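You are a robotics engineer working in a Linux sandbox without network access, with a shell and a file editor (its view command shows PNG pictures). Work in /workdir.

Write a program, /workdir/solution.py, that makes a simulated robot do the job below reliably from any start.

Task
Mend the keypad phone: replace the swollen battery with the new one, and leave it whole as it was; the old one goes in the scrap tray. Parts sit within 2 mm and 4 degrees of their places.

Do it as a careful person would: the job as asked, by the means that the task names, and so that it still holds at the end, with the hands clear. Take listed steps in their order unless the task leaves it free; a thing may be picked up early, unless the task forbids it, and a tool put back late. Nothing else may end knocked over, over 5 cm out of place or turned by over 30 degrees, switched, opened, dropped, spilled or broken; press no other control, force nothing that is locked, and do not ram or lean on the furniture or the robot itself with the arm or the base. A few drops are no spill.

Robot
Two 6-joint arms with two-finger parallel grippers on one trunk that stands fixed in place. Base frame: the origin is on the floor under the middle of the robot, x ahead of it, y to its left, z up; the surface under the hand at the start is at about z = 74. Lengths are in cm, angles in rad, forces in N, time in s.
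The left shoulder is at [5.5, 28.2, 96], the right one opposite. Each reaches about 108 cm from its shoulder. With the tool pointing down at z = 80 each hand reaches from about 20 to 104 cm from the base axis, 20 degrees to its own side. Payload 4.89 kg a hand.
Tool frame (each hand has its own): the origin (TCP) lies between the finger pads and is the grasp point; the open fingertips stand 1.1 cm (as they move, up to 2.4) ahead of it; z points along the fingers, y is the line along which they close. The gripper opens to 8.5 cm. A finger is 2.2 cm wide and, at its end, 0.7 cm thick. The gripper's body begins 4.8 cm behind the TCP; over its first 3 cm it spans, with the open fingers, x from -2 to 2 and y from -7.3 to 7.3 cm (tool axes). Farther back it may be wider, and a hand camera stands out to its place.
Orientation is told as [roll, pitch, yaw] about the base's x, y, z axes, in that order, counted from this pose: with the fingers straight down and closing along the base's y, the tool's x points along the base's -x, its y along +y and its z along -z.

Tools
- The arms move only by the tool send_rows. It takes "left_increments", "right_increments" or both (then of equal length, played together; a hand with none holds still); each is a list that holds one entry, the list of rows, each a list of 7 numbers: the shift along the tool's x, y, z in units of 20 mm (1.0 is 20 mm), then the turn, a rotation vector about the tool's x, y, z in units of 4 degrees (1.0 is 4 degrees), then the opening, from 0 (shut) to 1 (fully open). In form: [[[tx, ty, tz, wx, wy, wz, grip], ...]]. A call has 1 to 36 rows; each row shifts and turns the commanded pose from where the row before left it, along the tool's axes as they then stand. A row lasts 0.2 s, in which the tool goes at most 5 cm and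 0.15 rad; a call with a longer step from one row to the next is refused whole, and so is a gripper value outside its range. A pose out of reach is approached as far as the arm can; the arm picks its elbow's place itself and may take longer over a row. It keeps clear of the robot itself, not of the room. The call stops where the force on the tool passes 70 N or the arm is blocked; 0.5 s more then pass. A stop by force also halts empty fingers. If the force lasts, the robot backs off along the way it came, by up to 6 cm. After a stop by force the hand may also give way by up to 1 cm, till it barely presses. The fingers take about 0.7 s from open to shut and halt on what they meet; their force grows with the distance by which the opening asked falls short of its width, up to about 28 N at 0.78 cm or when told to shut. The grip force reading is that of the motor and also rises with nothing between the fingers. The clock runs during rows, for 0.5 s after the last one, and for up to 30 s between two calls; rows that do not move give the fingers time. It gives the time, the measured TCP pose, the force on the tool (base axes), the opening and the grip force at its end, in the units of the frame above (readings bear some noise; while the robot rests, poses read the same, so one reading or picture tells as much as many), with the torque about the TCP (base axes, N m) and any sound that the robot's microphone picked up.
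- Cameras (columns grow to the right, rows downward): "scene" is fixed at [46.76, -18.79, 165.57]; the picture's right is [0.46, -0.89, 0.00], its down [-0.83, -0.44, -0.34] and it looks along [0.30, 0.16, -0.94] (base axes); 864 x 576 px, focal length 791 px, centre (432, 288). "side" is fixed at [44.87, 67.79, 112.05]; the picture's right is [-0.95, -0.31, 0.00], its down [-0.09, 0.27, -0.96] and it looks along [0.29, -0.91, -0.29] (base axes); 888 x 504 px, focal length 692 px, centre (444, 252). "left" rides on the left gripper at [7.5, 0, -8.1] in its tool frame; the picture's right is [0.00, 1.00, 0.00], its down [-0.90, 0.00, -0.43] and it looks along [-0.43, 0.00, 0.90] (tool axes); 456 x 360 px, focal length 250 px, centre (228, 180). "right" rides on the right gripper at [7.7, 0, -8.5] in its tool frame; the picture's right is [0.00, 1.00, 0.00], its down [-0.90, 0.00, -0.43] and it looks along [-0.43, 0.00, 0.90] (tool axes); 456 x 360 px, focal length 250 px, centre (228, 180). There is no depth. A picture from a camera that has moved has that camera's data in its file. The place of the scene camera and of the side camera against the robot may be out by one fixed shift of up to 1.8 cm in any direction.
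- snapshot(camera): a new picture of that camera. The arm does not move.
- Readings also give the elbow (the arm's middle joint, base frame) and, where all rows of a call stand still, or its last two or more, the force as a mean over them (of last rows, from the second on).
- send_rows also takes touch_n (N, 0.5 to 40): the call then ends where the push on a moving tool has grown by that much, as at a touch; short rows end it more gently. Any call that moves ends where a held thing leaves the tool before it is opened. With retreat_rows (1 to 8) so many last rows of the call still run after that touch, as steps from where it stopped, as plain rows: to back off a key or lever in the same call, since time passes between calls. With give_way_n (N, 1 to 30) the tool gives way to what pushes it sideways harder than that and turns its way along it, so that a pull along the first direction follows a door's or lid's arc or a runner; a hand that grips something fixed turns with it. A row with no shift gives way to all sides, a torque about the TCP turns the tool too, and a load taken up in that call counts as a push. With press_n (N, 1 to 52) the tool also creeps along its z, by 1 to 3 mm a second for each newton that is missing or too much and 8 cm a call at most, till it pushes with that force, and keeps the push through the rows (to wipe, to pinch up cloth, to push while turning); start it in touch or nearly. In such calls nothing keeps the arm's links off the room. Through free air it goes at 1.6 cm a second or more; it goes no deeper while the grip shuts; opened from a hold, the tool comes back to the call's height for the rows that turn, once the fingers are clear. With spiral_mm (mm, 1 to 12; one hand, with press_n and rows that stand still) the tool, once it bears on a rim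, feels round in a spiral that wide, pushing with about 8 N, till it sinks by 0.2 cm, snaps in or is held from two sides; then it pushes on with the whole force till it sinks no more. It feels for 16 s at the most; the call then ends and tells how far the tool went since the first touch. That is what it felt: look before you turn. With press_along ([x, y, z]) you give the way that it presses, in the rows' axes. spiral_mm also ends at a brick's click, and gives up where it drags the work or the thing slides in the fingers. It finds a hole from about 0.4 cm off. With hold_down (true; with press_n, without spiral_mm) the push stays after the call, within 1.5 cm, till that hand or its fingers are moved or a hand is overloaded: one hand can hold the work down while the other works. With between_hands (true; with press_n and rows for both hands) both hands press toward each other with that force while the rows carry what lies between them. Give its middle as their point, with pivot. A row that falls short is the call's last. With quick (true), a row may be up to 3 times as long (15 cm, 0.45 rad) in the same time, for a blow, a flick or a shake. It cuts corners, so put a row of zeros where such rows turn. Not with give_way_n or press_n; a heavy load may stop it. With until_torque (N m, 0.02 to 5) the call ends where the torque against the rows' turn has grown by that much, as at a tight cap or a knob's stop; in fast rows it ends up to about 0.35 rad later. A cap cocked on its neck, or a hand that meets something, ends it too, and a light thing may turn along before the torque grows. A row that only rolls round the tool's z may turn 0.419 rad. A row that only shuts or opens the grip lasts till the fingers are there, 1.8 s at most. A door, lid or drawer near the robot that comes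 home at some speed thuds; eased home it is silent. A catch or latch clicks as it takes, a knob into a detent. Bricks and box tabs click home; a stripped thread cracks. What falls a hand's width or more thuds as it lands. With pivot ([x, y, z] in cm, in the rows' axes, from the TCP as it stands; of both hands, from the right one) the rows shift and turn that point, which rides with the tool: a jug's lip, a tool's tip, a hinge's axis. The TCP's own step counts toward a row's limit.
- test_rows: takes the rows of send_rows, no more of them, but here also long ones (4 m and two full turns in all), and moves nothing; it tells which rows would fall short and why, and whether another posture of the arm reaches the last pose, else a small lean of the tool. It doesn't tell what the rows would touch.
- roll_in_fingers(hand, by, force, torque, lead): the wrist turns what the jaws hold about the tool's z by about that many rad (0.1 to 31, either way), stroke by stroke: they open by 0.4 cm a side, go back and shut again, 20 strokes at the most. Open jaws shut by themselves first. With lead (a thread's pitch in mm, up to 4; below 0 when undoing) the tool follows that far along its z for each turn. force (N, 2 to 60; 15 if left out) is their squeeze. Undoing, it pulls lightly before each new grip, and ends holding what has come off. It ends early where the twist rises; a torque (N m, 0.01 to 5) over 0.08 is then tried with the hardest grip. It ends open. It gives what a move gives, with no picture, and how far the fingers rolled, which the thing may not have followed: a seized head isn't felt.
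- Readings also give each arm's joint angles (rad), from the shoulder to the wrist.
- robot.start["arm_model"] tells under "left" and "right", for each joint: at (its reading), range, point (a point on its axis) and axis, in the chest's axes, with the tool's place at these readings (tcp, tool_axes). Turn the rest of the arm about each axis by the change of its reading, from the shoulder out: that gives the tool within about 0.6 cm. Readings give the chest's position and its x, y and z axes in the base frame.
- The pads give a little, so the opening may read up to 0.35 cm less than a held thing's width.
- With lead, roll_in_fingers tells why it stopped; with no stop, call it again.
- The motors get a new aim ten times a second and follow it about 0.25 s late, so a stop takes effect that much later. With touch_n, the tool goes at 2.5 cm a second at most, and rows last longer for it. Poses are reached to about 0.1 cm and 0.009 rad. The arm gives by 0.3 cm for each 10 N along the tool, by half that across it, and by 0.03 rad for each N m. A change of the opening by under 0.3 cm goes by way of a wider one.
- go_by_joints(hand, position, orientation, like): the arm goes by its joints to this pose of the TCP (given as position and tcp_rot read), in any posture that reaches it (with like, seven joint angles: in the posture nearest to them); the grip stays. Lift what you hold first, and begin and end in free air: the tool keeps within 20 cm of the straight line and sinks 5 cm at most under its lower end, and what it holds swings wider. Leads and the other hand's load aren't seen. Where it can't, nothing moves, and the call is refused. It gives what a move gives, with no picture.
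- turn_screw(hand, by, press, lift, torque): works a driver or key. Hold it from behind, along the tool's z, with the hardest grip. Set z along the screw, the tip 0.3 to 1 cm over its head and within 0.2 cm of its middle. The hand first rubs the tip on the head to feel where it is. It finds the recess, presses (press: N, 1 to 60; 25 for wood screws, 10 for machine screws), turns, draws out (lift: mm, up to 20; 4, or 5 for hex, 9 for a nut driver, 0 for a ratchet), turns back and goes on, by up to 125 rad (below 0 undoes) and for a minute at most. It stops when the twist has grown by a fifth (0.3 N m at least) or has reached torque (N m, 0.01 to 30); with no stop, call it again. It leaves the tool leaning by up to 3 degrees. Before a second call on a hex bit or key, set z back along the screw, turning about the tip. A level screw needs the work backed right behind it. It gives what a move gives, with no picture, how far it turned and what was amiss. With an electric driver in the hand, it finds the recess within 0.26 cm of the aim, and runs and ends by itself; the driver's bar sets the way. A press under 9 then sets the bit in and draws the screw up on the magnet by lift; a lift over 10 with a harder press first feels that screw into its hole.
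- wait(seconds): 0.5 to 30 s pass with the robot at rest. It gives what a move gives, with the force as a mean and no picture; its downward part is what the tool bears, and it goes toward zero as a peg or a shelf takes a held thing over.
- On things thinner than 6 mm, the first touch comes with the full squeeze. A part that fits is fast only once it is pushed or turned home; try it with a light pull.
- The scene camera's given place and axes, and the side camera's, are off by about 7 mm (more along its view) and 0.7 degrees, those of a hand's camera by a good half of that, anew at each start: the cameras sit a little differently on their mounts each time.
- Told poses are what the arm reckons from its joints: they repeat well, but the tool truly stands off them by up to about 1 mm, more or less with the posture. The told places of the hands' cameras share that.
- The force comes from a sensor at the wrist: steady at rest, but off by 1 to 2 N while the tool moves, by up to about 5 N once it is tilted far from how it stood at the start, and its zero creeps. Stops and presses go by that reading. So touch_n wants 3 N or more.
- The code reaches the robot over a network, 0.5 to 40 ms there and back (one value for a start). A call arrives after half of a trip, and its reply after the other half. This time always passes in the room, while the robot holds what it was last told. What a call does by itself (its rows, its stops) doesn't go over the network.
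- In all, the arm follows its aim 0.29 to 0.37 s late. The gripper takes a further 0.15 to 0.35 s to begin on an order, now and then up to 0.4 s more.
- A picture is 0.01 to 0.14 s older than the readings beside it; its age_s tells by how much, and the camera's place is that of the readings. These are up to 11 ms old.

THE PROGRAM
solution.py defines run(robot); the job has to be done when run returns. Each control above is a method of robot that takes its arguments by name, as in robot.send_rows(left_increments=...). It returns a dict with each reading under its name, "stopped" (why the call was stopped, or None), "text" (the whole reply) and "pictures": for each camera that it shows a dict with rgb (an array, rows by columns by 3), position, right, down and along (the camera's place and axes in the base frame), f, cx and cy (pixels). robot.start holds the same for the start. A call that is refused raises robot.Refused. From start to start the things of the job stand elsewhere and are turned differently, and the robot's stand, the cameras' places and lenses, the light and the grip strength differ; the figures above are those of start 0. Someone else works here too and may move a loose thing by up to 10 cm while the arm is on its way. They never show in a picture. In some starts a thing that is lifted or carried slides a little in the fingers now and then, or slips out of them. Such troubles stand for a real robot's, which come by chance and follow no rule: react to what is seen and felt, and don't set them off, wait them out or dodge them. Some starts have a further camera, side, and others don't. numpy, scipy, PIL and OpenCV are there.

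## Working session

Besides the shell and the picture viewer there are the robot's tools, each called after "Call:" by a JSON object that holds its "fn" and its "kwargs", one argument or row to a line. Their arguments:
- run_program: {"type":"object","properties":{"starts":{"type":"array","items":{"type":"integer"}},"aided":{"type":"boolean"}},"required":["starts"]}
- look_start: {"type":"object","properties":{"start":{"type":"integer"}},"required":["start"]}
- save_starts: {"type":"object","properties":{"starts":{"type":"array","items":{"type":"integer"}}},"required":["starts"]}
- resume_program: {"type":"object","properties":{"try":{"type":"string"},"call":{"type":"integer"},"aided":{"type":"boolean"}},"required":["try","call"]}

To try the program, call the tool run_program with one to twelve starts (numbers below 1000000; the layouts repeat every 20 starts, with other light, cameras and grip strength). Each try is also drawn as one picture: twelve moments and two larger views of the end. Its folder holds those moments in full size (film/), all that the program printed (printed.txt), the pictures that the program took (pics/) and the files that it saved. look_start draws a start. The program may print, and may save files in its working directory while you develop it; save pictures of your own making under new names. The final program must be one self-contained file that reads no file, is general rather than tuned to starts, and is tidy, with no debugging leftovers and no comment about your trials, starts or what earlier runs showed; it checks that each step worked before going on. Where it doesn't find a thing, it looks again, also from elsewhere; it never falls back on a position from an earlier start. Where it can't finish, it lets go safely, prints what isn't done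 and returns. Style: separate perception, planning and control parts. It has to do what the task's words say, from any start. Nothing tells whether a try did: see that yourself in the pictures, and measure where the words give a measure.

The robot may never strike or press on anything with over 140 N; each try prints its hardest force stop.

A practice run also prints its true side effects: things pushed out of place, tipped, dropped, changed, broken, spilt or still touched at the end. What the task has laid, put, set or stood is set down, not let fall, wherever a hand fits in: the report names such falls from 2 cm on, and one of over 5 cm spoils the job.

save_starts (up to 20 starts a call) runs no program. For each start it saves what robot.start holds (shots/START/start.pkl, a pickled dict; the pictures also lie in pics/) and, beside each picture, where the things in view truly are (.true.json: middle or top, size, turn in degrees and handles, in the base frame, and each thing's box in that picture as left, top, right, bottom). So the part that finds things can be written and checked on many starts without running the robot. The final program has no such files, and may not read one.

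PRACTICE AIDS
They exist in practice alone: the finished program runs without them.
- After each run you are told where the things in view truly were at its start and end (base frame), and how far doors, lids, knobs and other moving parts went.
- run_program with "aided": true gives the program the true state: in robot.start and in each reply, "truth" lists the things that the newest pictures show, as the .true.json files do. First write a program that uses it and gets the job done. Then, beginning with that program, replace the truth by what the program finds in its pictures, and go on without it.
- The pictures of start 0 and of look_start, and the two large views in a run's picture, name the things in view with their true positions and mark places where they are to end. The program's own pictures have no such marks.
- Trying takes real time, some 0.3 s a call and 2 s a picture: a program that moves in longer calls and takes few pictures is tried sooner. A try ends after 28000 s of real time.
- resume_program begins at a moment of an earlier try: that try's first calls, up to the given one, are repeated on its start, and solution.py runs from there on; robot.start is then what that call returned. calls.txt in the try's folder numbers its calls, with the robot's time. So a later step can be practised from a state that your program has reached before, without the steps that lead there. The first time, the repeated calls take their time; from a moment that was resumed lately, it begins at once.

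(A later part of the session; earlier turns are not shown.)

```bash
                self.poses[thing.name] = pose.levelled(self.support_under(pose))
        raise Setback(f'the {thing.name} could not be measured')

    def support_under(self, pose):
        """The height of what a thing at this place would lie on."""
        for thing, height in ((COVER, COVER_SIZE[2]), (OPEN_PHONE, BAY_FLOOR), (TRAY, TRAY_FLOOR)):
            known = self.poses.get(thing.name)
            if known is not None and outside_by(thing, known, pose.position) < 0:
                return known.z + height
        return self.table

    # ---- Handling --------------------------------------------------------------------

    def go(self, pose):
        """Move the hand: open if it is empty, else with a check that it keeps its load."""
        if not self.held:
            self.hand.travel(pose, FULLY_OPEN)
            return
        legs = [(pose, STEADY)]
        clear = self.carry_height()
        if self.hand.aim.z < clear - 0.2:
            legs.insert(0, (self.hand.aim.at_height(clear), 1.0))
        self.check_hold(self.hand.move(*legs, rest=1))

    def carry_height(self):
        """The TCP's height at which the load just clears everything on the mat."""
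        thing, in_hand = self.held
        lowest = (self.hand.aim @ in_hand)(body_corners(thing))[:, 2].min()
        return self.table + CARRY_HEIGHT + self.hand.aim.z - lowest

    def check_hold(self, arrived=True):
        thing, in_hand = self.held
        if not arrived:
            self.hand.set_opening(0.0)
        if self.hand.width < GRIPS[thing.name].widths[0]:
            self.held = None
            self.poses[thing.name] = (self.hand.pose @ in_hand).levelled(self.table + 0.5)
            raise Setback(f'the {thing.name} slipped from the fingers')
        if not arrived:
            raise Setback(f'the hand was stopped while it carried the {thing.name}')

    def take(self, thing, width=None):
        """Shut the fingers on a thing that has just been inspected."""
        pose, grip = self.poses[thing.name], GRIPS[thing.name]
        width = width or np.mean(grip.widths)
        target = min((pose @ Frame.level(yaw=yaw) @ grasp(thing, width) for yaw in (0.0, math.pi)),
                     key=lambda hand: abs(wrap(hand.yaw - self.hand.aim.yaw)))
        above = Frame(target.position + (self.hand.aim.z - target.z) * UP, target.axes)
        if not self.hand.move((above, SLOW), (target, SLOW), opening=grip.opening, touch_n=TOUCH):
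            if self.hand.pose.z > target.z + 0.3:
                raise Setback(f'a finger met something beside the {thing.name}')
            growth = fingertip_reach(width) - fingertip_reach(grip.opening)
            self.hand.move((self.hand.aim.shifted((growth + 0.05) * UP), SLOW))
        self.hand.set_opening(0.0)
        if not grip.widths[0] < self.hand.width < grip.widths[1]:
            raise Setback(f'the fingers did not shut on the {thing.name}')
        offset = (self.hand.pose.inverse() @ pose).position * [1, 0, 1]
        self.held = Held(thing, Frame(offset, target.axes.T @ pose.axes))

    def over(self, place):
        """The hand's pose that brings the load to this place."""
        return place @ self.held.in_hand.inverse()

    def peek(self, thing, place_on, reach):
        """With the load in hand, look past it at the thing that it is to go on."""
        def viewpoint_for(pose):
            hand = self.over(place_on(pose))
            heading = heading_of(hand)
            ahead = reach * np.array([math.cos(heading), math.sin(heading), 0.0])
            return hand_pose(hand.position + ahead, heading).at_height(self.carry_height())
        return self.inspect(thing, viewpoint_for)

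    def lower(self, place, approach=0.5):
        """Lower the load onto a place; gives the height over it at which it came to rest."""
        target = self.over(place)
        self.go(target.at_height(max(self.carry_height(), target.z + approach)))
        height = self.hand.feel_down(target, 0.5, approach)
        self.check_hold()
        return -0.5 if height is None else height

    def release(self):
        """Open the fingers; the seal needs them wide apart to spring free."""
        thing, in_hand = self.held
        pose = self.hand.pose @ in_hand
        self.poses[thing.name] = pose.levelled(self.support_under(pose) if thing is not COVER else pose.z)
        self.held = None
        self.hand.set_opening(FULLY_OPEN if thing is SEAL else GRIPS[thing.name].opening)
        self.hand.move((self.hand.aim.at_height(self.table + LOOK_HEIGHT), STEADY))

    def let_go(self):
        """Set down whatever is held where it is, and lift both hands off the work."""
        if self.helper.aim.distance(HELPER_ASIDE) > 1.0:
            self.helper.move((self.helper.aim @ Frame.level(z=-10.0), STEADY))
            self.helper.travel(HELPER_ASIDE)
        if self.held:
            self.hand.feel_down(self.hand.aim.at_height(self.table + 2.0), 0.0)
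            self.release()
        elif self.hand.aim.z < self.table + LOOK_HEIGHT - 0.5:
            if self.hand.opening == 0.0:
                self.hand.set_opening(min(FULLY_OPEN, self.hand.width + 2.5))
            self.hand.move((self.hand.aim.at_height(self.table + LOOK_HEIGHT), STEADY))


class Repair(Workbench):
    """The steps of the repair. Each looks first, and returns True once it sees its work done."""

    def __init__(self, robot):
        super().__init__(robot)
        self.cover_loosened = False
        self.seal_is_empty = False
        self.slide_tries = 0
        self.fast = set()

    def steps(self):
        return [('finding the things on the mat', self.survey),
                ('calibrating the hand camera', self.calibrate),
                ('taking the back cover off', self.take_cover_off),
                ('getting the old battery out', self.free_old_battery),
                ('putting the old battery in the scrap tray', self.scrap_old_battery),
                ('fitting the new battery', lambda: self.fit(NEW_BATTERY)),
                ('fitting the seal', lambda: self.fit(SEAL)),
                ('fitting the back cover', lambda: self.fit(COVER))]

    def survey(self):
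        """Find the mat with the scene camera, map it from above and feel its height."""
        self.helper.travel(HELPER_ASIDE)
        self.mat = Mat.find(View(self.robot.snapshot(camera='scene')['pictures']['scene']))
        if self.mat is None:
            self.hand.travel(hand_pose([58.0, 0.0, 108.0], 0.0))
        else:
            middle = (self.mat.low + self.mat.high) / 2
            self.hand.travel(hand_pose([self.mat.low[0] + 11.0, middle[1], 106.0], 0.0))
        view = self.look()
        mapped = Mat.find(view)
        if mapped is not None and (self.mat is None or mapped.free.sum() > 0.8 * self.mat.free.sum()):
            self.mat = mapped
        if self.mat is None:
            raise Setback('the mat does not show')
        for thing in (CLOSED_PHONE, NEW_BATTERY, TRAY):
            self.see(thing, self.balanced(view))
        if CLOSED_PHONE.name not in self.poses:
            self.search(CLOSED_PHONE)
        spot = self.free_place()
        target = hand_pose(spot.position + fingertip_reach(5.0) * UP, spot.yaw + math.pi)
        self.hand.travel(target.at_height(self.table + LOOK_HEIGHT), 5.0)
        height = self.hand.feel_down(target, 1.0)
        if height is not None and abs(height) < 0.6:
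            self.table += height
            self.poses = {name: pose.shifted(height * UP) for name, pose in self.poses.items()}
        return True

    def free_place(self):
        obstacles = [(thing, self.poses[thing.name]) for thing in (CLOSED_PHONE, NEW_BATTERY, TRAY)
                     if thing.name in self.poses]
        return parking_place(self.mat, self.poses[CLOSED_PHONE.name], obstacles, self.table)

    def calibrate(self):
        """Work out how the camera sits on the hand from several views of the phone."""
        phone = self.inspect(CLOSED_PHONE).levelled(self.table)
        views = [self.view]
        for pose in calibration_viewpoints(phone, self.table):
            self.go(pose)
            views.append(self.look())
        fit = fit_edges(CLOSED_PHONE, views, phone, calibrate=True)
        if fit.quality < 0.8:
            raise Setback('the views of the phone do not agree')
        self.mount_error = fit.mount_error
        self.poses[CLOSED_PHONE.name] = fit.pose
        return True

    def take_cover_off(self):
        if self.cover_loosened:
            cover = self.inspect(COVER)
            place = self.free_place()
            if cover.distance(place) < 1.5 and abs(cover.z - self.table) < 0.3 and cover.tilt < 0.05:
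                return True
            on_phone = sits_in(cover, self.poses[CLOSED_PHONE.name] @ IN_PHONE, 0.4)
        else:
            self.inspect(CLOSED_PHONE)
            on_phone = True
        if on_phone:
            self.pull_cover()
        else:
            self.take(COVER)
        place = self.free_place()
        if self.lower(place) > 0.4:
            self.mat.free &= outside_by(COVER, place, Mat.CELLS) > 0
        self.release()
        return False

    def pull_cover(self):
        """Hold the phone down by its head and pull the cover out of its clips."""
        phone = self.poses[CLOSED_PHONE.name]
        hold = hold_down_pose(phone, self.mat)
        self.helper.travel(hold @ Frame.level(z=-10.0), 0.3)
        self.helper.move((hold.shifted(0.7 * UP), STEADY))
        now = self.see(CLOSED_PHONE, self.look(), anywhere=False)
        if now is None or now.distance(phone) > 0.3:
            raise Setback('the phone has been moved')
        height = self.helper.feel_down(hold, 0.7, 0.7)
        if height is None:
            raise Setback("the left hand missed the phone's head")
        self.poses[COVER.name] = now @ IN_PHONE
        self.take(COVER)
        self.helper.hold_down(20.0)
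        self.cover_loosened = True
        self.check_hold(self.hand.move((self.hand.aim.shifted(1.5 * UP), 0.15)))
        self.helper.move((self.helper.aim @ Frame.level(z=-10.0), STEADY))
        self.helper.travel(HELPER_ASIDE)
        self.poses.setdefault(SEAL.name, now @ IN_PHONE)

    def free_old_battery(self):
        """Bring the seal, with the battery in it, onto the cover and lift it off there."""
        cover = self.poses[COVER.name]
        on_cover = outside_by(COVER, cover, self.poses[SEAL.name].position) < 0
        along_cover = lambda pose: viewpoint(COVER, Frame(pose.position, cover.axes), self.table)
        seal = self.inspect(SEAL, along_cover if on_cover else None)
        if self.seal_is_empty:
            return True
        self.mask(SEAL)
        if on_cover:
            self.poses.setdefault(OLD_BATTERY.name, cover @ SEAL_BEFORE)
            battery = self.see(OLD_BATTERY, self.view)
            if battery is not None and seal.distance(battery) > 3.85:
                return True
            if battery is not None:
                self.mask(OLD_BATTERY)
            cover = self.see(COVER, self.view, anywhere=False) or cover
            offset = (cover @ SEAL_BEFORE).inverse() @ seal
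            ready = abs(offset.position[0]) < 0.4 and abs(wrap(offset.yaw, math.pi)) < 0.15
            if ready and (battery is not None or abs(offset.position[1]) < 0.5):
                self.slide_seal_off(cover, seal)
                return False
            self.inspect(SEAL)
        else:
            self.see(OPEN_PHONE, self.view, anywhere=False)
        self.take(SEAL, 3.8)
        self.check_hold(self.hand.move((self.hand.aim.shifted(1.2 * UP), 0.3)))
        self.peek(COVER, lambda pose: pose @ SEAL_BEFORE, 5.0)
        self.seal_is_empty = self.hand.width < FILLED_SEAL_WIDTH
        self.lower(self.poses[COVER.name] @ (SEAL_AFTER if self.seal_is_empty else SEAL_BEFORE))
        self.release()
        return False

    def slide_seal_off(self, cover, seal):
        """Take the seal so lightly by its ends that the battery stays behind.

        The fingers reach down past the cover's sides, so that the seal cannot slip off
        their tips; it is lifted over the battery and laid down beside it.
        """
        opening = 6.07 - 0.05 * min(self.slide_tries, 3)
        self.slide_tries += 1
        start, end = (cover @ hand_pose([x, 0.0, 0.15 + fingertip_reach(opening)], math.pi)
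                      for x in (cover.inverse()(seal.position)[0], SEAL_AFTER.position[0]))
        if not self.hand.move((start.at_height(self.hand.aim.z), SLOW), (start, SLOW),
                              opening=7.5, touch_n=TOUCH):
            raise Setback('a finger met something beside the cover')
        self.hand.set_opening(opening)
        self.poses[SEAL.name] = cover @ SEAL_AFTER
        self.hand.move((start.shifted(1.15 * UP), STEADY), (end.shifted(1.15 * UP), 2.3), (end, STEADY))
        self.hand.set_opening(7.5)
        self.hand.move((end.at_height(self.table + LOOK_HEIGHT), STEADY))

    def scrap_old_battery(self):
        battery = self.inspect(OLD_BATTERY)
        if battery.z < self.table + 0.8:
            self.mask(OLD_BATTERY)
            tray = self.see(TRAY, self.view)
            if tray and outside_by(TRAY, tray, battery(body_corners(OLD_BATTERY))).max() < 0:
                return True
        self.take(OLD_BATTERY)

        def in_tray(tray):
            places = [tray @ Frame.level(z=TRAY_FLOOR, yaw=k * math.pi / 2) for k in range(4)]
            return min(places, key=lambda place: abs(heading_of(self.over(place))))

        self.lower(in_tray(self.peek(TRAY, in_tray, 2.0)))
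        self.release()
        return False

    def fit(self, part):
        """Put a part into the phone, or make sure of it if it lies there."""
        pose = self.inspect(part)
        if pose.distance(self.poses[OPEN_PHONE.name]) < 11.0:
            self.mask(part)
            phone = self.see(OPEN_PHONE, self.view, anywhere=False)
            if phone is not None and sits_in(pose, phone @ IN_PHONE, 0.35 if part is SEAL else 0.2):
                if part.name in self.fast:
                    return True
                if self.press_home(part, phone):
                    self.fast.add(part.name)
                    return False
                self.inspect(part)
        self.fast.discard(part.name)
        self.take(part, 2.1 if part is SEAL else None)
        self.insert(part)
        return False

    def insert(self, part):
        """Lower the held part into the phone, trying around the aim if it lands on a rim."""
        for dx, dy in ((0, 0), (0, 0), (0.08, 0), (0, 0.08), (0, -0.08), (-0.08, 0)):
            phone = self.peek(OPEN_PHONE, lambda pose: pose @ IN_PHONE, 4.3)
            height = self.lower(phone @ IN_PHONE @ Frame.level(dx, dy), 1.3 if part is COVER else 0.9)
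            if part is SEAL:
                break
            if 'snap' in self.hand.heard or (part is NEW_BATTERY and abs(height) < BAY_RIM / 2):
                self.fast.add(part.name)
                break
        self.release()

    def press_home(self, part, phone):
        """Press a part down with one fingertip; True if it snaps in or lies at its depth."""
        target = press_pose(phone @ IN_PHONE @ Frame.level(z=part.size[2]), self.poses.get(TRAY.name))
        self.hand.travel(target.at_height(self.table + LOOK_HEIGHT), PRESS_OPENING)
        height = self.hand.feel_down(target, 0.5, 0.6)
        home = 'snap' in self.hand.heard or (height is not None and height < 0.06)
        self.hand.move((self.hand.aim.at_height(self.table + LOOK_HEIGHT), 1.0))
        return home

    def pursue(self, step):
        for _ in range(ROUNDS):
            try:
                if step():
                    return
            except Setback as setback:
                print(f'Trying again: {setback}.')
                self.let_go()
        raise Unfinished('it failed too often')

    def withdraw(self):
        self.let_go()
        self.hand.travel(self.hand.aim.at_height(max(self.hand.aim.z, self.table + 20.0)))


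def run(robot):
    repair = Repair(robot)
    steps = repair.steps()
    for number, (name, step) in enumerate(steps):
        try:
            repair.pursue(step)
        except (Unfinished, Setback, robot.Refused) as trouble:
            print(f'Stopped at {name}: {trouble}.')
            print('Not done: ' + '; '.join(name for name, _ in steps[number:]) + '.')
            break
    else:
        print('The phone has its new battery and is closed; the old one is in the scrap tray.')
    try:
        repair.withdraw()
    except (Setback, robot.Refused) as trouble:
        print(f'The hands could not be withdrawn all the way: {trouble}.')
E
cat > dev/trace.py <<'E'


# ---------------- development tracing (not part of the solution) ----------------
import pickle, time as _time, traceback
np.set_printoptions(precision=2, suppress=True, linewidth=200)
_NAMES = {'phone':'keypad phone','back cover':'yellow back cover','seal':'battery seal','new battery':'new battery','old battery':'swollen battery','scrap tray':'scrap tray'}
class _Proxy:
    def __init__(s, robot): s.r = robot; s.start = robot.start; s.Refused = robot.Refused; s.n = 0; s.truth = {}; s.clock = 0; s.last = robot.start
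    def _t(s, r):
        t = r.get('truth')
        if isinstance(t, dict): t = t.get('things', t)
        if t: s.truth = {x['name']: x for x in t}
    def send_rows(s, **k):
        r = s.r.send_rows(**k); s.n += 1; s._t(r); s.last = r
        side = 'left' if 'left_increments' in k else 'right'
        extra = [e for e in r['text'].split('chest axes')[-1].split('\n')[1:] if 'truth' not in e]
        o = ','.join(x for x in k if 'incr' not in x)
        print(f"   {s.n} [{r['clock']:.1f}] {side[0]} n={len(k[side+'_increments'][0])} {o} p={np.array(r[side+'_position'])} F={np.array(r[side+'_force'])} w={r[side+'_grip_width']} gf={r[side+'_grip_force']}", ' | '.join(e.replace("(right hand): the force on the tool changed by as much as was asked; the commanded pose now lies on the row's line, as far along as the tool got",'TOUCH')[:200] for e in extra))
        return r
    def snapshot(s, camera):
        r = s.r.snapshot(camera=camera); s.n += 1; s._t(r)
        print(f'   {s.n} snap {camera}')
        J = _JOB[0]
        pickle.dump(dict(pic=r['pictures'][camera], truth=s.truth, hand=(J.hand.pose.position, J.hand.pose.axes), width=J.hand.width, mount=J.mount_error, table=J.table,
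                         held=J.held and (J.held.thing.name, J.held.in_hand.position, J.held.in_hand.axes), mat=J.mat and (J.mat.low, J.mat.high),
                         poses={k: (v.position, v.axes) for k, v in J.poses.items()}), open(f's{s.n:03d}.pkl', 'wb'))
        return r
_JOB = []
_find = find
def find(thing, view, guess, mat=None):
    _Q.clear(); p = _find(thing, view, guess, mat); t = _JOB[0].robot.truth.get(_NAMES[thing.name]); e = ''
    if p is not None:
        e = f'{p.position} yaw {math.degrees(p.yaw):.1f} tilt {math.degrees(p.tilt):.1f}'
        if t:
            T = Frame.level(*t['centre'][:2], t['foot_top_z'][0], math.radians(t['yaw'])) @ Frame.level(1.4*(thing.name == 'phone'))
            e += f"  ERR {T.inverse()(p.position)} {wrap(math.degrees(p.yaw-T.yaw), 90 if thing is TRAY else 360):+.1f} true tilt {t.get('tilt')}"
    print(f'      find {thing.name}: {e or None} q={_Q}')
    return p
_Q = []
_fit_edges = fit_edges
def fit_edges(thing, views, pose, freedom=SLIDING, calibrate=False):
    f = _fit_edges(thing, views, pose, freedom, calibrate); _Q.append(round(float(f.quality), 2))
    if calibrate: print('      CAL', f.quality, np.round(f.mount_error*[1,1,1,57.3,57.3,57.3], 3), f.pose.position, math.degrees(f.pose.yaw))
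    return f
_init = Repair.__init__
def _new_init(self, robot):
    _JOB[:] = [self]; _init(self, robot)
Repair.__init__ = _new_init
def _logged(cls, name):
    f = getattr(cls, name)
    def g(self, *a, **k):
        print(f'{name}', *[x.name for x in a if isinstance(x, Thing)])
        r = f(self, *a, **k)
        if name in ('lower', 'press_home', 'survey'): print(f'   -> {name}', r, f'table {self.table:.2f}' if name == 'survey' else '')
        return r
    setattr(cls, name, g)
for _n in ('survey','calibrate','take_cover_off','pull_cover','free_old_battery','slide_seal_off','scrap_old_battery','fit','insert','press_home','take','lower','search','let_go'): _logged(Repair, _n)
_run = run
def run(robot):
    try: _run(_Proxy(robot))
    except Exception: traceback.print_exc(); print(traceback.format_exc())
E
cat > dev/build.sh <<'E'
#!/bin/bash
cd /workdir
if [ "$1" = final ]; then cat src/*.py > solution.py; else cat src/*.py dev/trace.py > solution.py; fi
python3 -c "exec(open('/workdir/solution.py').read())" && wc -l solution.py
E
chmod +x dev/build.sh; dev/build.sh
```

```text
1234 solution.py
```

```bash
cd /workdir && ls && wc -l src/*.py dev/*.py && cat dev/build.sh && cat src/a_geometry.py src/b_parts.py
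```

```text
dev
pics
runs
shots
solution.py
src
start0
view
   105 src/a_geometry.py
   141 src/b_parts.py
   256 src/c_perception.py
   134 src/d_planning.py
    99 src/e_control.py
   438 src/f_job.py
    13 dev/P.py
    20 dev/col.py
    20 dev/ex1.py
    30 dev/ex10.py
    28 dev/ex11.py
    17 dev/ex12.py
    15 dev/ex13.py
    51 dev/ex14.py
    15 dev/ex15.py
    18 dev/ex16.py
    17 dev/ex17.py
    27 dev/ex18.py
    54 dev/ex19.py
    26 dev/ex2.py
    17 dev/ex20.py
    21 dev/ex21.py
    20 dev/ex22.py
    27 dev/ex3.py
    24 dev/ex4.py
    29 dev/ex5.py
    23 dev/ex6.py
    20 dev/ex7.py
    31 dev/ex8.py
    26 dev/ex9.py
    64 dev/h.py
   103 dev/lib.py
    12 dev/mont.py
    17 dev/ortho.py
    16 dev/t1.py
    35 dev/t2.py
    61 dev/trace.py
  2070 total
#!/bin/bash
cd /workdir
if [ "$1" = final ]; then cat src/*.py > solution.py; else cat src/*.py dev/trace.py > solution.py; fi
python3 -c "exec(open('/workdir/solution.py').read())" && wc -l solution.py
"""Replace the swollen battery of a keypad phone.

The left hand holds the phone down while the right one pulls the back cover off and lays it
on the mat. The rubber seal comes out with the old battery stuck in it; both are set on the
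cover, where the seal is lifted off the battery. The old battery goes to the scrap tray, and
the new battery, the seal and the cover go into the phone in that order.

Lengths are in cm, angles in rad, forces in N.
"""
import math
from collections import namedtuple

import cv2
import numpy as np
from scipy.optimize import least_squares
from scipy.spatial.transform import Rotation

# ======================================================================================
# Geometry
# ======================================================================================

UP = np.array([0.0, 0.0, 1.0])
FINGERS_DOWN = np.diag([-1.0, 1.0, -1.0])
FULLY_OPEN = 8.5
TABLE_HEIGHT = 74.0


def turn(vector):
    return Rotation.from_rotvec(vector).as_matrix()


def turn_vector(matrix):
    return Rotation.from_matrix(matrix).as_rotvec()


def wrap(angle, period=2 * math.pi):
    return (angle + period / 2) % period - period / 2


class Frame:
    """A rigid pose. `a @ b` chains two poses, `a(points)` maps points out of the frame."""

    def __init__(self, position, axes):
        self.position = np.array(position, float)
        self.axes = np.array(axes, float)

    @classmethod
    def level(cls, x=0.0, y=0.0, z=0.0, yaw=0.0):
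        return cls([x, y, z], turn(yaw * UP))

    def __matmul__(self, other):
        return Frame(self(other.position), self.axes @ other.axes)

    def __call__(self, points):
        return np.asarray(points) @ self.axes.T + self.position

    def inverse(self):
        return Frame(-self.axes.T @ self.position, self.axes.T)

    def shifted(self, offset):
        return Frame(self.position + offset, self.axes)

    def at_height(self, z):
        return self.shifted((z - self.z) * UP)

    def levelled(self, z):
        return Frame.level(*self.position[:2], z, self.yaw)

    def distance(self, other):
        """Distance in the plane of the table."""
        return float(np.linalg.norm((self.position - other.position)[:2]))

    @property
    def z(self):
        return float(self.position[2])

    @property
    def yaw(self):
        return math.atan2(self.axes[1, 0], self.axes[0, 0])

    @property
    def tilt(self):
        return math.acos(min(1.0, abs(self.axes[2, 2])))


def fingertip_reach(opening):
    """How far the fingertips stand ahead of the TCP; the finger links swing on an arc."""
    return math.sqrt(5.715 ** 2 - (opening / 2 - 0.49) ** 2) - 3.245


def grid(xs, ys, zs):
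    return np.array([[x, y, z] for x in xs for y in ys for z in zs], float)


def finger_hulls(opening):
    """Corner points, in the tool frame, that enclose each finger and its links."""
    tip, inner = fingertip_reach(opening), opening / 2
    hulls = []
    for side in (-1, 1):
        pad = grid((-1.3, 1.3), (inner - 0.1, inner + 1.0), (tip + 0.2, tip - 4.0))
        links = grid((-2.0, 2.0), (inner - 0.1, 7.5), (tip - 3.6, -4.8))
        hulls += [pad * [1, side, 1], links * [1, side, 1]]
    return hulls


# ======================================================================================
# The things of the job
#
# A thing's frame lies in the middle of its underside, with x running from the phone's
# head to its foot. The phone's own frame lies under the middle of its battery bay.
# ======================================================================================

# Points that show (or do not show) a colour; they find a thing roughly. The points come
# in layers of height, and it is enough if one layer agrees.
Patch = namedtuple('Patch', 'layers colour present')
# Points along an edge of a face that is `colour`; they place a thing exactly. An edge
# with a wall of the same colour below it is seen at the wall's foot from that side.
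Edge = namedtuple('Edge', 'points outward wall colour')
Thing = namedtuple('Thing', 'name size symmetric patches edges')

SIDES = {'head': (-1, 0), 'foot': (1, 0), 'left': (0, 1), 'right': (0, -1)}


def area(xs, ys, z, colour, present=True, count=5):
    points = grid(np.linspace(*xs, count + 1), np.linspace(*ys, count), [z])
    return Patch([points], colour, present)


def border(xs, ys, zs, margin, colour, present):
    """A ring of points around a rectangle; a negative margin puts it inside."""
    xs, ys = (xs[0] - margin, xs[1] + margin), (ys[0] - margin, ys[1] + margin)
    layers = [np.vstack([grid(np.linspace(*xs, 9)[1:-1], ys, [z]),
                         grid(xs, np.linspace(*ys, 7)[1:-1], [z])]) for z in zs]
    return Patch(layers, colour, present)


def outline(xs, ys, z, colour, wall=0.0, corner=0.2, sides=tuple(SIDES)):
    edges = []
    for side in sides:
        nx, ny = SIDES[side]
        low, high = ys if nx else xs
        inset = min(corner, (high - low) / 2)
        run = np.linspace(low + inset, high - inset, 1 + int((high - low - 2 * inset) / 0.25))
        points = grid([xs[nx > 0]], run, [z]) if nx else grid(run, [ys[ny > 0]], [z])
        edges.append(Edge(points, np.array([nx, ny, 0.0]), wall, colour))
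    return edges


def span(length):
    return -length / 2, length / 2


def plain_patches(size, colour):
    """Patches for a box that is all of one colour."""
    xs, ys, top = span(size[0]), span(size[1]), size[2]
    return [area(span(size[0] * 0.7), span(size[1] * 0.7), top, colour),
            border(xs, ys, [top], -0.3, colour, True),
            border(xs, ys, [0.0, top], 0.4, colour, False)]


COVER_SIZE = (9.6, 5.4, 1.05)
SEAL_SIZE = (6.3, 4.3, 0.9)
BATTERY_SIZE = (5.6, 3.6, 0.6)
TRAY_SIZE = (13.0, 11.0, 2.4)
TRAY_FLOOR = 0.4
PEDESTAL_HEIGHT = 1.3
BAY_FLOOR = 1.0
BAY_RIM = 0.2
PHONE_TOP = BAY_FLOOR + COVER_SIZE[2]
PHONE_SIZE = (12.4, 5.4, PHONE_TOP)
PHONE_X, PHONE_Y = (-7.6, 4.8), span(5.4)
HEAD_X = (-7.6, -4.8)
CONTACT_X, CONTACT_Y = (-2.78, -2.0), (-1.6, -0.05)


def stripe_edges(z):
    return [edge for x in range(-3, 4)
            for edge in outline((x - 0.12, x + 0.12), span(3.6), z, 'dark')]


def battery_contact():
    return area((CONTACT_X[0] + 0.2, CONTACT_X[1] - 0.2), (CONTACT_Y[0] + 0.2, CONTACT_Y[1] - 0.2),
                BATTERY_SIZE[2], 'yellow', count=3)


HEAD_PATCH = area((-7.2, -5.2), span(4.4), PHONE_TOP, 'dark')
HEAD_EDGES = outline(HEAD_X, PHONE_Y, PHONE_TOP - 0.1, 'dark', PHONE_TOP - 0.2, 0.8,
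                     ('head', 'left', 'right'))

CLOSED_PHONE = Thing(
    'phone', PHONE_SIZE, False,
    [area(span(7.0), span(4.0), PHONE_TOP, 'yellow'), HEAD_PATCH,
     border(span(9.6), PHONE_Y, [PHONE_TOP], -0.3, 'yellow', True),
     border(span(9.6), PHONE_Y, [BAY_FLOOR, PHONE_TOP], 0.4, 'yellow', False)],
    stripe_edges(PHONE_TOP) + HEAD_EDGES
    + outline(span(9.6), PHONE_Y, PHONE_TOP - 0.1, 'yellow', 0.95, 0.8, ('left', 'right')))

OPEN_PHONE = Thing(
    'phone', PHONE_SIZE, False,
    [HEAD_PATCH, border(span(9.6), PHONE_Y, [BAY_FLOOR], -0.17, 'dark', True),
     border(PHONE_X, PHONE_Y, [0.0, PHONE_TOP], 0.5, 'dark', False)],
    HEAD_EDGES
    + outline(span(9.6), PHONE_Y, BAY_FLOOR - 0.1, 'dark', 0.8, 0.8, ('foot', 'left', 'right'))
    + outline(span(8.9), span(4.7), BAY_FLOOR, 'light', 0.0, 1.2, ('head', 'left', 'right')))

COVER = Thing(
    'back cover', COVER_SIZE, True, plain_patches(COVER_SIZE, 'yellow'),
    stripe_edges(COVER_SIZE[2])
    + outline(span(9.6), span(5.4), COVER_SIZE[2] - 0.1, 'yellow', 0.95, 0.8))


def seal_of_width(width):
    """The seal is soft: between the fingers it is as narrow as their opening."""
    length, _, height = SEAL_SIZE
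    return Thing('seal', (length, width, height), True,
                 plain_patches((length, width, height), 'orange'),
                 outline(span(length), span(width), height, 'orange', height, 0.5))


SEAL = seal_of_width(SEAL_SIZE[1])

NEW_BATTERY = Thing(
    'new battery', BATTERY_SIZE, False,
    [battery_contact(), border(span(5.6), span(3.6), [0.6], -0.3, 'blue', True),
     border(span(5.6), span(3.6), [0.6], 0.4, 'blue', False)],
    outline(span(5.52), span(3.52), 0.6, 'blue')
    + outline(CONTACT_X, CONTACT_Y, 0.6, 'yellow'))

OLD_BATTERY = Thing(
    'old battery', BATTERY_SIZE, False,
    [battery_contact(), area((-1.4, 2.0), span(2.0), 0.6, 'stain'),
     area((-2.6, -2.2), (0.3, 1.5), 0.6, 'grey', count=3),
     area((-1.7, 2.4), span(2.8), 0.6, 'grey')],
    outline(CONTACT_X, CONTACT_Y, 0.6, 'yellow'))

TRAY = Thing(
    'scrap tray', TRAY_SIZE, True, plain_patches(TRAY_SIZE, 'red'),
    outline(span(13.0), span(11.0), TRAY_SIZE[2], 'red', TRAY_SIZE[2], 1.2))


def body_corners(thing, margin=0.0):
    length, width, height = thing.size
    xs = PHONE_X if thing.name == 'phone' else span(length)
    return grid((xs[0] - margin, xs[1] + margin), span(width + 2 * margin), (0.0, height))
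```

```bash
cd /workdir && cat src/c_perception.py
```

```text
# ======================================================================================
# Perception
# ======================================================================================

# How each colour stands out from its surroundings, as weights on red, green and blue.
CONTRAST = {
    'dark': (-0.33, -0.33, -0.33), 'light': (0.33, 0.33, 0.33), 'yellow': (0.5, 0.5, -1.0),
    'orange': (1.0, -1.0, 0.0), 'red': (1.0, -1.0, 0.0), 'blue': (-1.0, 0.0, 1.0),
}


def ramp(values, low, high):
    return np.clip((values - low) / (high - low), 0.0, 1.0)


class View:
    """A picture, the camera that took it, and which of its pixels are blocked."""

    def __init__(self, picture, mount_error=np.zeros(6)):
        self.rgb = picture['rgb'].astype(np.float32)
        self.focal = picture['f']
        self.centre = np.array([picture['cx'], picture['cy']]) - 0.5
        axes = np.column_stack([picture['right'], picture['down'], picture['along']])
        self.told = Frame(picture['position'], Rotation.from_matrix(axes).as_matrix())
        self.clear = np.ones(self.rgb.shape[:2], np.float32)
        self.remount(mount_error)
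        self.balance(np.full(3, np.percentile(self.rgb, 70)))

    def remount(self, error):
        self.camera = self.told @ Frame(error[:3], turn(error[3:]))

    def project(self, points):
        local = (points - self.camera.position) @ self.camera.axes
        return self.centre + self.focal * local[..., :2] / np.maximum(local[..., 2:], 0.5)

    def sample(self, image, points):
        """The image's values at points of the room; 0 for those outside of the picture."""
        pixels = self.project(points).astype(np.float32)
        rows = pixels.reshape(-1, pixels.shape[-2], 2)
        values = [cv2.remap(image, chunk, None, cv2.INTER_LINEAR)
                  for chunk in np.array_split(rows, 1 + len(rows) // 30000)]
        return np.concatenate(values).reshape(pixels.shape[:-1] + image.shape[2:])

    def block(self, points):
        """Ignore whatever lies behind the convex body with these corners."""
        hull = cv2.convexHull(np.round(self.project(points)).astype(np.int32))
        cv2.fillConvexPoly(self.clear, hull, 0.0)

    def balance(self, mat_colour):
        """Scale the colours so that the mat is a neutral 1, and sort the pixels by colour."""
        self.image = (self.rgb / mat_colour).astype(np.float32)
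        smooth = cv2.GaussianBlur(self.image, (0, 0), 0.7)
        hue, saturation, value = cv2.split(cv2.cvtColor(smooth, cv2.COLOR_RGB2HSV))

        def tint(middle, width, least):
            near = 1 - ramp(np.abs(wrap(hue - middle, 360)), width, width + 5)
            return near * ramp(saturation, least, least + 0.1) * ramp(value, 0.15, 0.25)

        self.colours = {
            'yellow': tint(47, 14, 0.3), 'orange': tint(18, 8, 0.35), 'red': tint(356, 10, 0.2),
            'blue': tint(215, 18, 0.3), 'stain': tint(42, 25, 0.0) * (1 - ramp(saturation, 0.4, 0.5)),
            'dark': 1 - ramp(value, 0.5, 0.62),
            'grey': (1 - ramp(saturation, 0.3, 0.4)) * ramp(value, 0.3, 0.4),
        }


class Mat:
    """The work mat: its extent and which of its cells are free."""

    CELL = 0.25
    CELLS = np.stack(np.meshgrid(np.arange(25.0, 105.0, CELL), np.arange(-55.0, 55.0, CELL),
                                 [TABLE_HEIGHT], indexing='ij'), -1)[:, :, 0]

    def __init__(self, free):
        self.free = free
        self.low, self.high = self.CELLS[free].min(axis=0), self.CELLS[free].max(axis=0)

    @classmethod
    def find(cls, view):
        """The mat is the warmest of the large, plain, light areas of the table."""
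        plan = view.sample(view.image * view.clear[..., None], cls.CELLS)
        logs = np.log(cv2.GaussianBlur(plan, (0, 0), 1.0) + 0.02)
        light = logs.mean(axis=2)
        warmth = cv2.GaussianBlur(logs[..., 0] - logs[..., 2], (0, 0), 1.0)
        slope = np.hypot(*np.gradient(light)) + np.hypot(*np.gradient(warmth))
        plain = (slope < 0.03) & (light > -0.7) & (np.abs(warmth) < 0.3)
        count, labels, stats, _ = cv2.connectedComponentsWithStats(np.uint8(plain), connectivity=4)
        large = [k for k in range(1, count) if stats[k, cv2.CC_STAT_AREA] * cls.CELL ** 2 > 450]
        if not large:
            return None
        best = max(large, key=lambda k: np.median(warmth[labels == k]))
        return cls(cv2.morphologyEx(np.uint8(labels == best), cv2.MORPH_CLOSE, np.ones((3, 3))) > 0)

    def points(self, spacing, margin=0.0):
        """A grid of points over the mat and a margin around it."""
        xs, ys = (np.arange(self.low[k] - margin, self.high[k] + margin, spacing) for k in (0, 1))
        return grid(xs, ys, [TABLE_HEIGHT])

    def colour_in(self, view):
        """The mat's colour in a picture, or None where too little of it shows."""
        points = self.points(0.5, -1.0)
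        colours = view.sample(view.rgb, points)[view.sample(view.clear, points) > 0.99]
        colours = colours[np.ptp(colours, axis=1) < 0.15 * colours.max(axis=1)]
        if len(colours) < 100:
            return None
        brightness = colours.sum(axis=1)
        return np.median(colours[brightness >= np.percentile(brightness, 40)], axis=0)


def colour_match(thing, view, poses):
    """For each pose (rows of x, y, z, yaw): the share of the thing's colour patches that
    agrees with the picture, and the share that can be seen at all."""
    cos, sin = np.cos(poses[:, 3:]), np.sin(poses[:, 3:])
    agreeing, seen = [], []
    for patch in thing.patches:
        colour = view.colours[patch.colour]
        image = np.dstack([(colour if patch.present else 1 - colour) * view.clear, view.clear])
        layers = []
        for x, y, z in (layer.T for layer in patch.layers):
            turned = np.stack(np.broadcast_arrays(cos * x - sin * y, sin * x + cos * y, z), -1)
            layers.append(view.sample(image, poses[:, None, :3] + turned))
        shares = np.max(layers, axis=0).mean(axis=1)
        agreeing.append(shares[:, 0])
        seen.append(shares[:, 1])
    return np.mean(agreeing, axis=0), np.mean(seen, axis=0)


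def match(thing, view, poses):
    """Improve the best of the poses by a narrowing random search; None if none fits."""
    random = np.random.default_rng(0)
    for spread in (0.5, 0.3, 0.2, 0.1, 0.05, 0.0):
        agreeing, seen = colour_match(thing, view, poses)
        order = np.argsort(0.6 * seen - agreeing)
        best, best_seen, best_agreeing = poses[order[:12]], seen[order[0]], agreeing[order[0]]
        steps = random.normal(size=(600, 4)) * spread * [1, 1, 0, 1.5 / thing.size[0]]
        poses = np.vstack([best, np.resize(best, steps.shape) + steps])
    if best_seen > 0.15 and best_agreeing > 0.75 * best_seen:
        return Frame.level(*best[0])
    return None


def poses_anywhere(thing, view, mat, z):
    """Poses that put the thing's first patch on each place that has its colour."""
    patch = thing.patches[0]
    anchor = patch.layers[0].mean(axis=0)
    places = mat.points(0.3, -1.0 if patch.colour == 'dark' else 5.0)
    places[:, 2] = z + anchor[2]
    places = places[view.sample(view.colours[patch.colour] * view.clear, places) > 0.5]
    places = places[::1 + len(places) // 700]
    return np.vstack([np.column_stack([places - turn(yaw * UP) @ anchor, np.full(len(places), yaw)])
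                      for yaw in np.arange(-math.pi, math.pi, math.pi / 15)])


def edge_points(thing, view, pose):
    """The thing's edge points as this camera sees them: points, outward ways, colours."""
    eye = pose.inverse()(view.camera.position)
    points, outward, colours = [], [], []
    for edge in thing.edges:
        wall_shows = (eye - edge.points[0]) @ edge.outward > 0
        points.append(edge.points - wall_shows * edge.wall * UP)
        outward += [edge.outward] * len(edge.points)
        colours += [CONTRAST[edge.colour]] * len(edge.points)
    return np.vstack(points), np.array(outward), np.array(colours)


Sighting = namedtuple('Sighting', 'view points outward pixels normals possible')


def sight_edges(thing, view, pose, reach):
    """Find each edge point in the picture, within `reach` of where the pose puts it."""
    points, outward, colours = edge_points(thing, view, pose)
    step = 0.025
    offsets = np.arange(-reach, reach + step / 2, step)
    lines = pose(points[:, None] + outward[:, None] * offsets[:, None])
    rise = 0.0
    for side in (-1, 1):
        strip = view.sample(view.image, lines + side * 0.06 * (outward @ pose.axes.T)[:, None])
        rise = rise - side * np.einsum('nkc,nc->nk', strip, colours)
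    rise = cv2.GaussianBlur(rise, (0, 1), 1.5, sigmaY=0.01)
    visible = view.sample(view.clear, lines[:, len(offsets) // 4:-(len(offsets) // 4)]).min(axis=1) > 0.99
    peak = np.argmax(rise, axis=1)
    rows = np.flatnonzero(visible & (peak > 0) & (peak < len(offsets) - 1) & (rise.max(axis=1) > 0.05))
    before, top, after = (rise[rows, peak[rows] + k] for k in (-1, 0, 1))
    found = offsets[peak[rows]] + step * 0.5 * (before - after) / (before - 2 * top + after - 1e-9)
    points, outward = points[rows], outward[rows]
    pixels = view.project(pose(points + outward * found[:, None]))
    along = view.project(pose(points + 0.1 * np.cross(UP, outward))) - view.project(pose(points))
    normals = along[:, ::-1] * [1, -1] / np.linalg.norm(along, axis=1, keepdims=True)
    return Sighting(view, points, outward, pixels, normals, int(visible.sum()))


def edge_misses(sightings, pose):
    """The distance in pixels from each sighted edge point to where the pose puts it."""
    return np.concatenate([((s.view.project(pose(s.points)) - s.pixels) * s.normals).sum(axis=1)
                           for s in sightings])


# How far a fit may be expected to move a pose: shifts along, then turns about, its axes.
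SLIDING = np.array([1.0, 1.0, 0.0, 0.0, 0.0, 0.3])
TUMBLING = np.array([1.0, 1.0, 1.0, 0.3, 0.3, 0.3])
MOUNT_PLAY = np.array([0.3, 0.3, 0.5, 0.01, 0.01, 0.01])

Fit = namedtuple('Fit', 'pose quality mount_error')


def fit_edges(thing, views, pose, freedom=SLIDING, calibrate=False):
    """Fit the thing's pose to its edges and, if asked, the camera's mounting error too.

    The quality is the share of the visible edge points that lie where the fit puts them.
    """
    def apply(values):
        if calibrate:
            for view in views:
                view.remount(values[6:] * MOUNT_PLAY)
        change = values[:6] * freedom
        return pose @ Frame(change[:3], turn(change[3:]))

    values = np.zeros(12 if calibrate else 6)
    for reach, tolerance in ((0.45, 2.0), (0.3, 1.0), (0.2, 0.5), (0.2, 0.5)):
        sightings = [sight_edges(thing, view, apply(values), reach) for view in views]
        values = least_squares(lambda v: np.concatenate([edge_misses(sightings, apply(v)), 0.3 * v]),
                               values, loss='cauchy', f_scale=tolerance, max_nfev=12).x
    fitted = apply(values)
    hits = np.vstack([s.outward for s in sightings])[np.abs(edge_misses(sightings, fitted)) < 1.2]
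    pinned_down = np.abs(hits).sum(axis=0)[:2].min() >= 4
    quality = pinned_down * len(hits) / max(1, sum(s.possible for s in sightings))
    return Fit(fitted, quality, values[6:] * MOUNT_PLAY if calibrate else None)


def measure(thing, view, starts):
    """The pose that the thing has near one of the starting poses, or None.

    The thing is taken to lie level at the starting height unless its edges say otherwise.
    """
    rough = match(thing, view, starts) if len(starts) else None
    if rough is None:
        return None
    fit = fit_edges(thing, [view], rough)
    if fit.quality < 0.85:
        free = fit_edges(thing, [view], fit.pose, TUMBLING)
        if free.quality > fit.quality + 0.1:
            level = fit_edges(thing, [view], free.pose.levelled(free.pose.z))
            fit = free if free.quality > level.quality + 0.1 else level
    return fit.pose if fit.quality > 0.55 else None


def find(thing, view, guess, mat=None):
    """Look for a thing near the guess and then, if a mat is given, anywhere on that."""
    pose = measure(thing, view, np.array([[*guess.position, guess.yaw]]))
    if pose is None and mat is not None:
        pose = measure(thing, view, poses_anywhere(thing, view, mat, guess.z))
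    if pose is not None and thing.symmetric and abs(wrap(pose.yaw - guess.yaw)) > math.pi / 2:
        pose = pose @ Frame.level(yaw=math.pi)
    return pose
```

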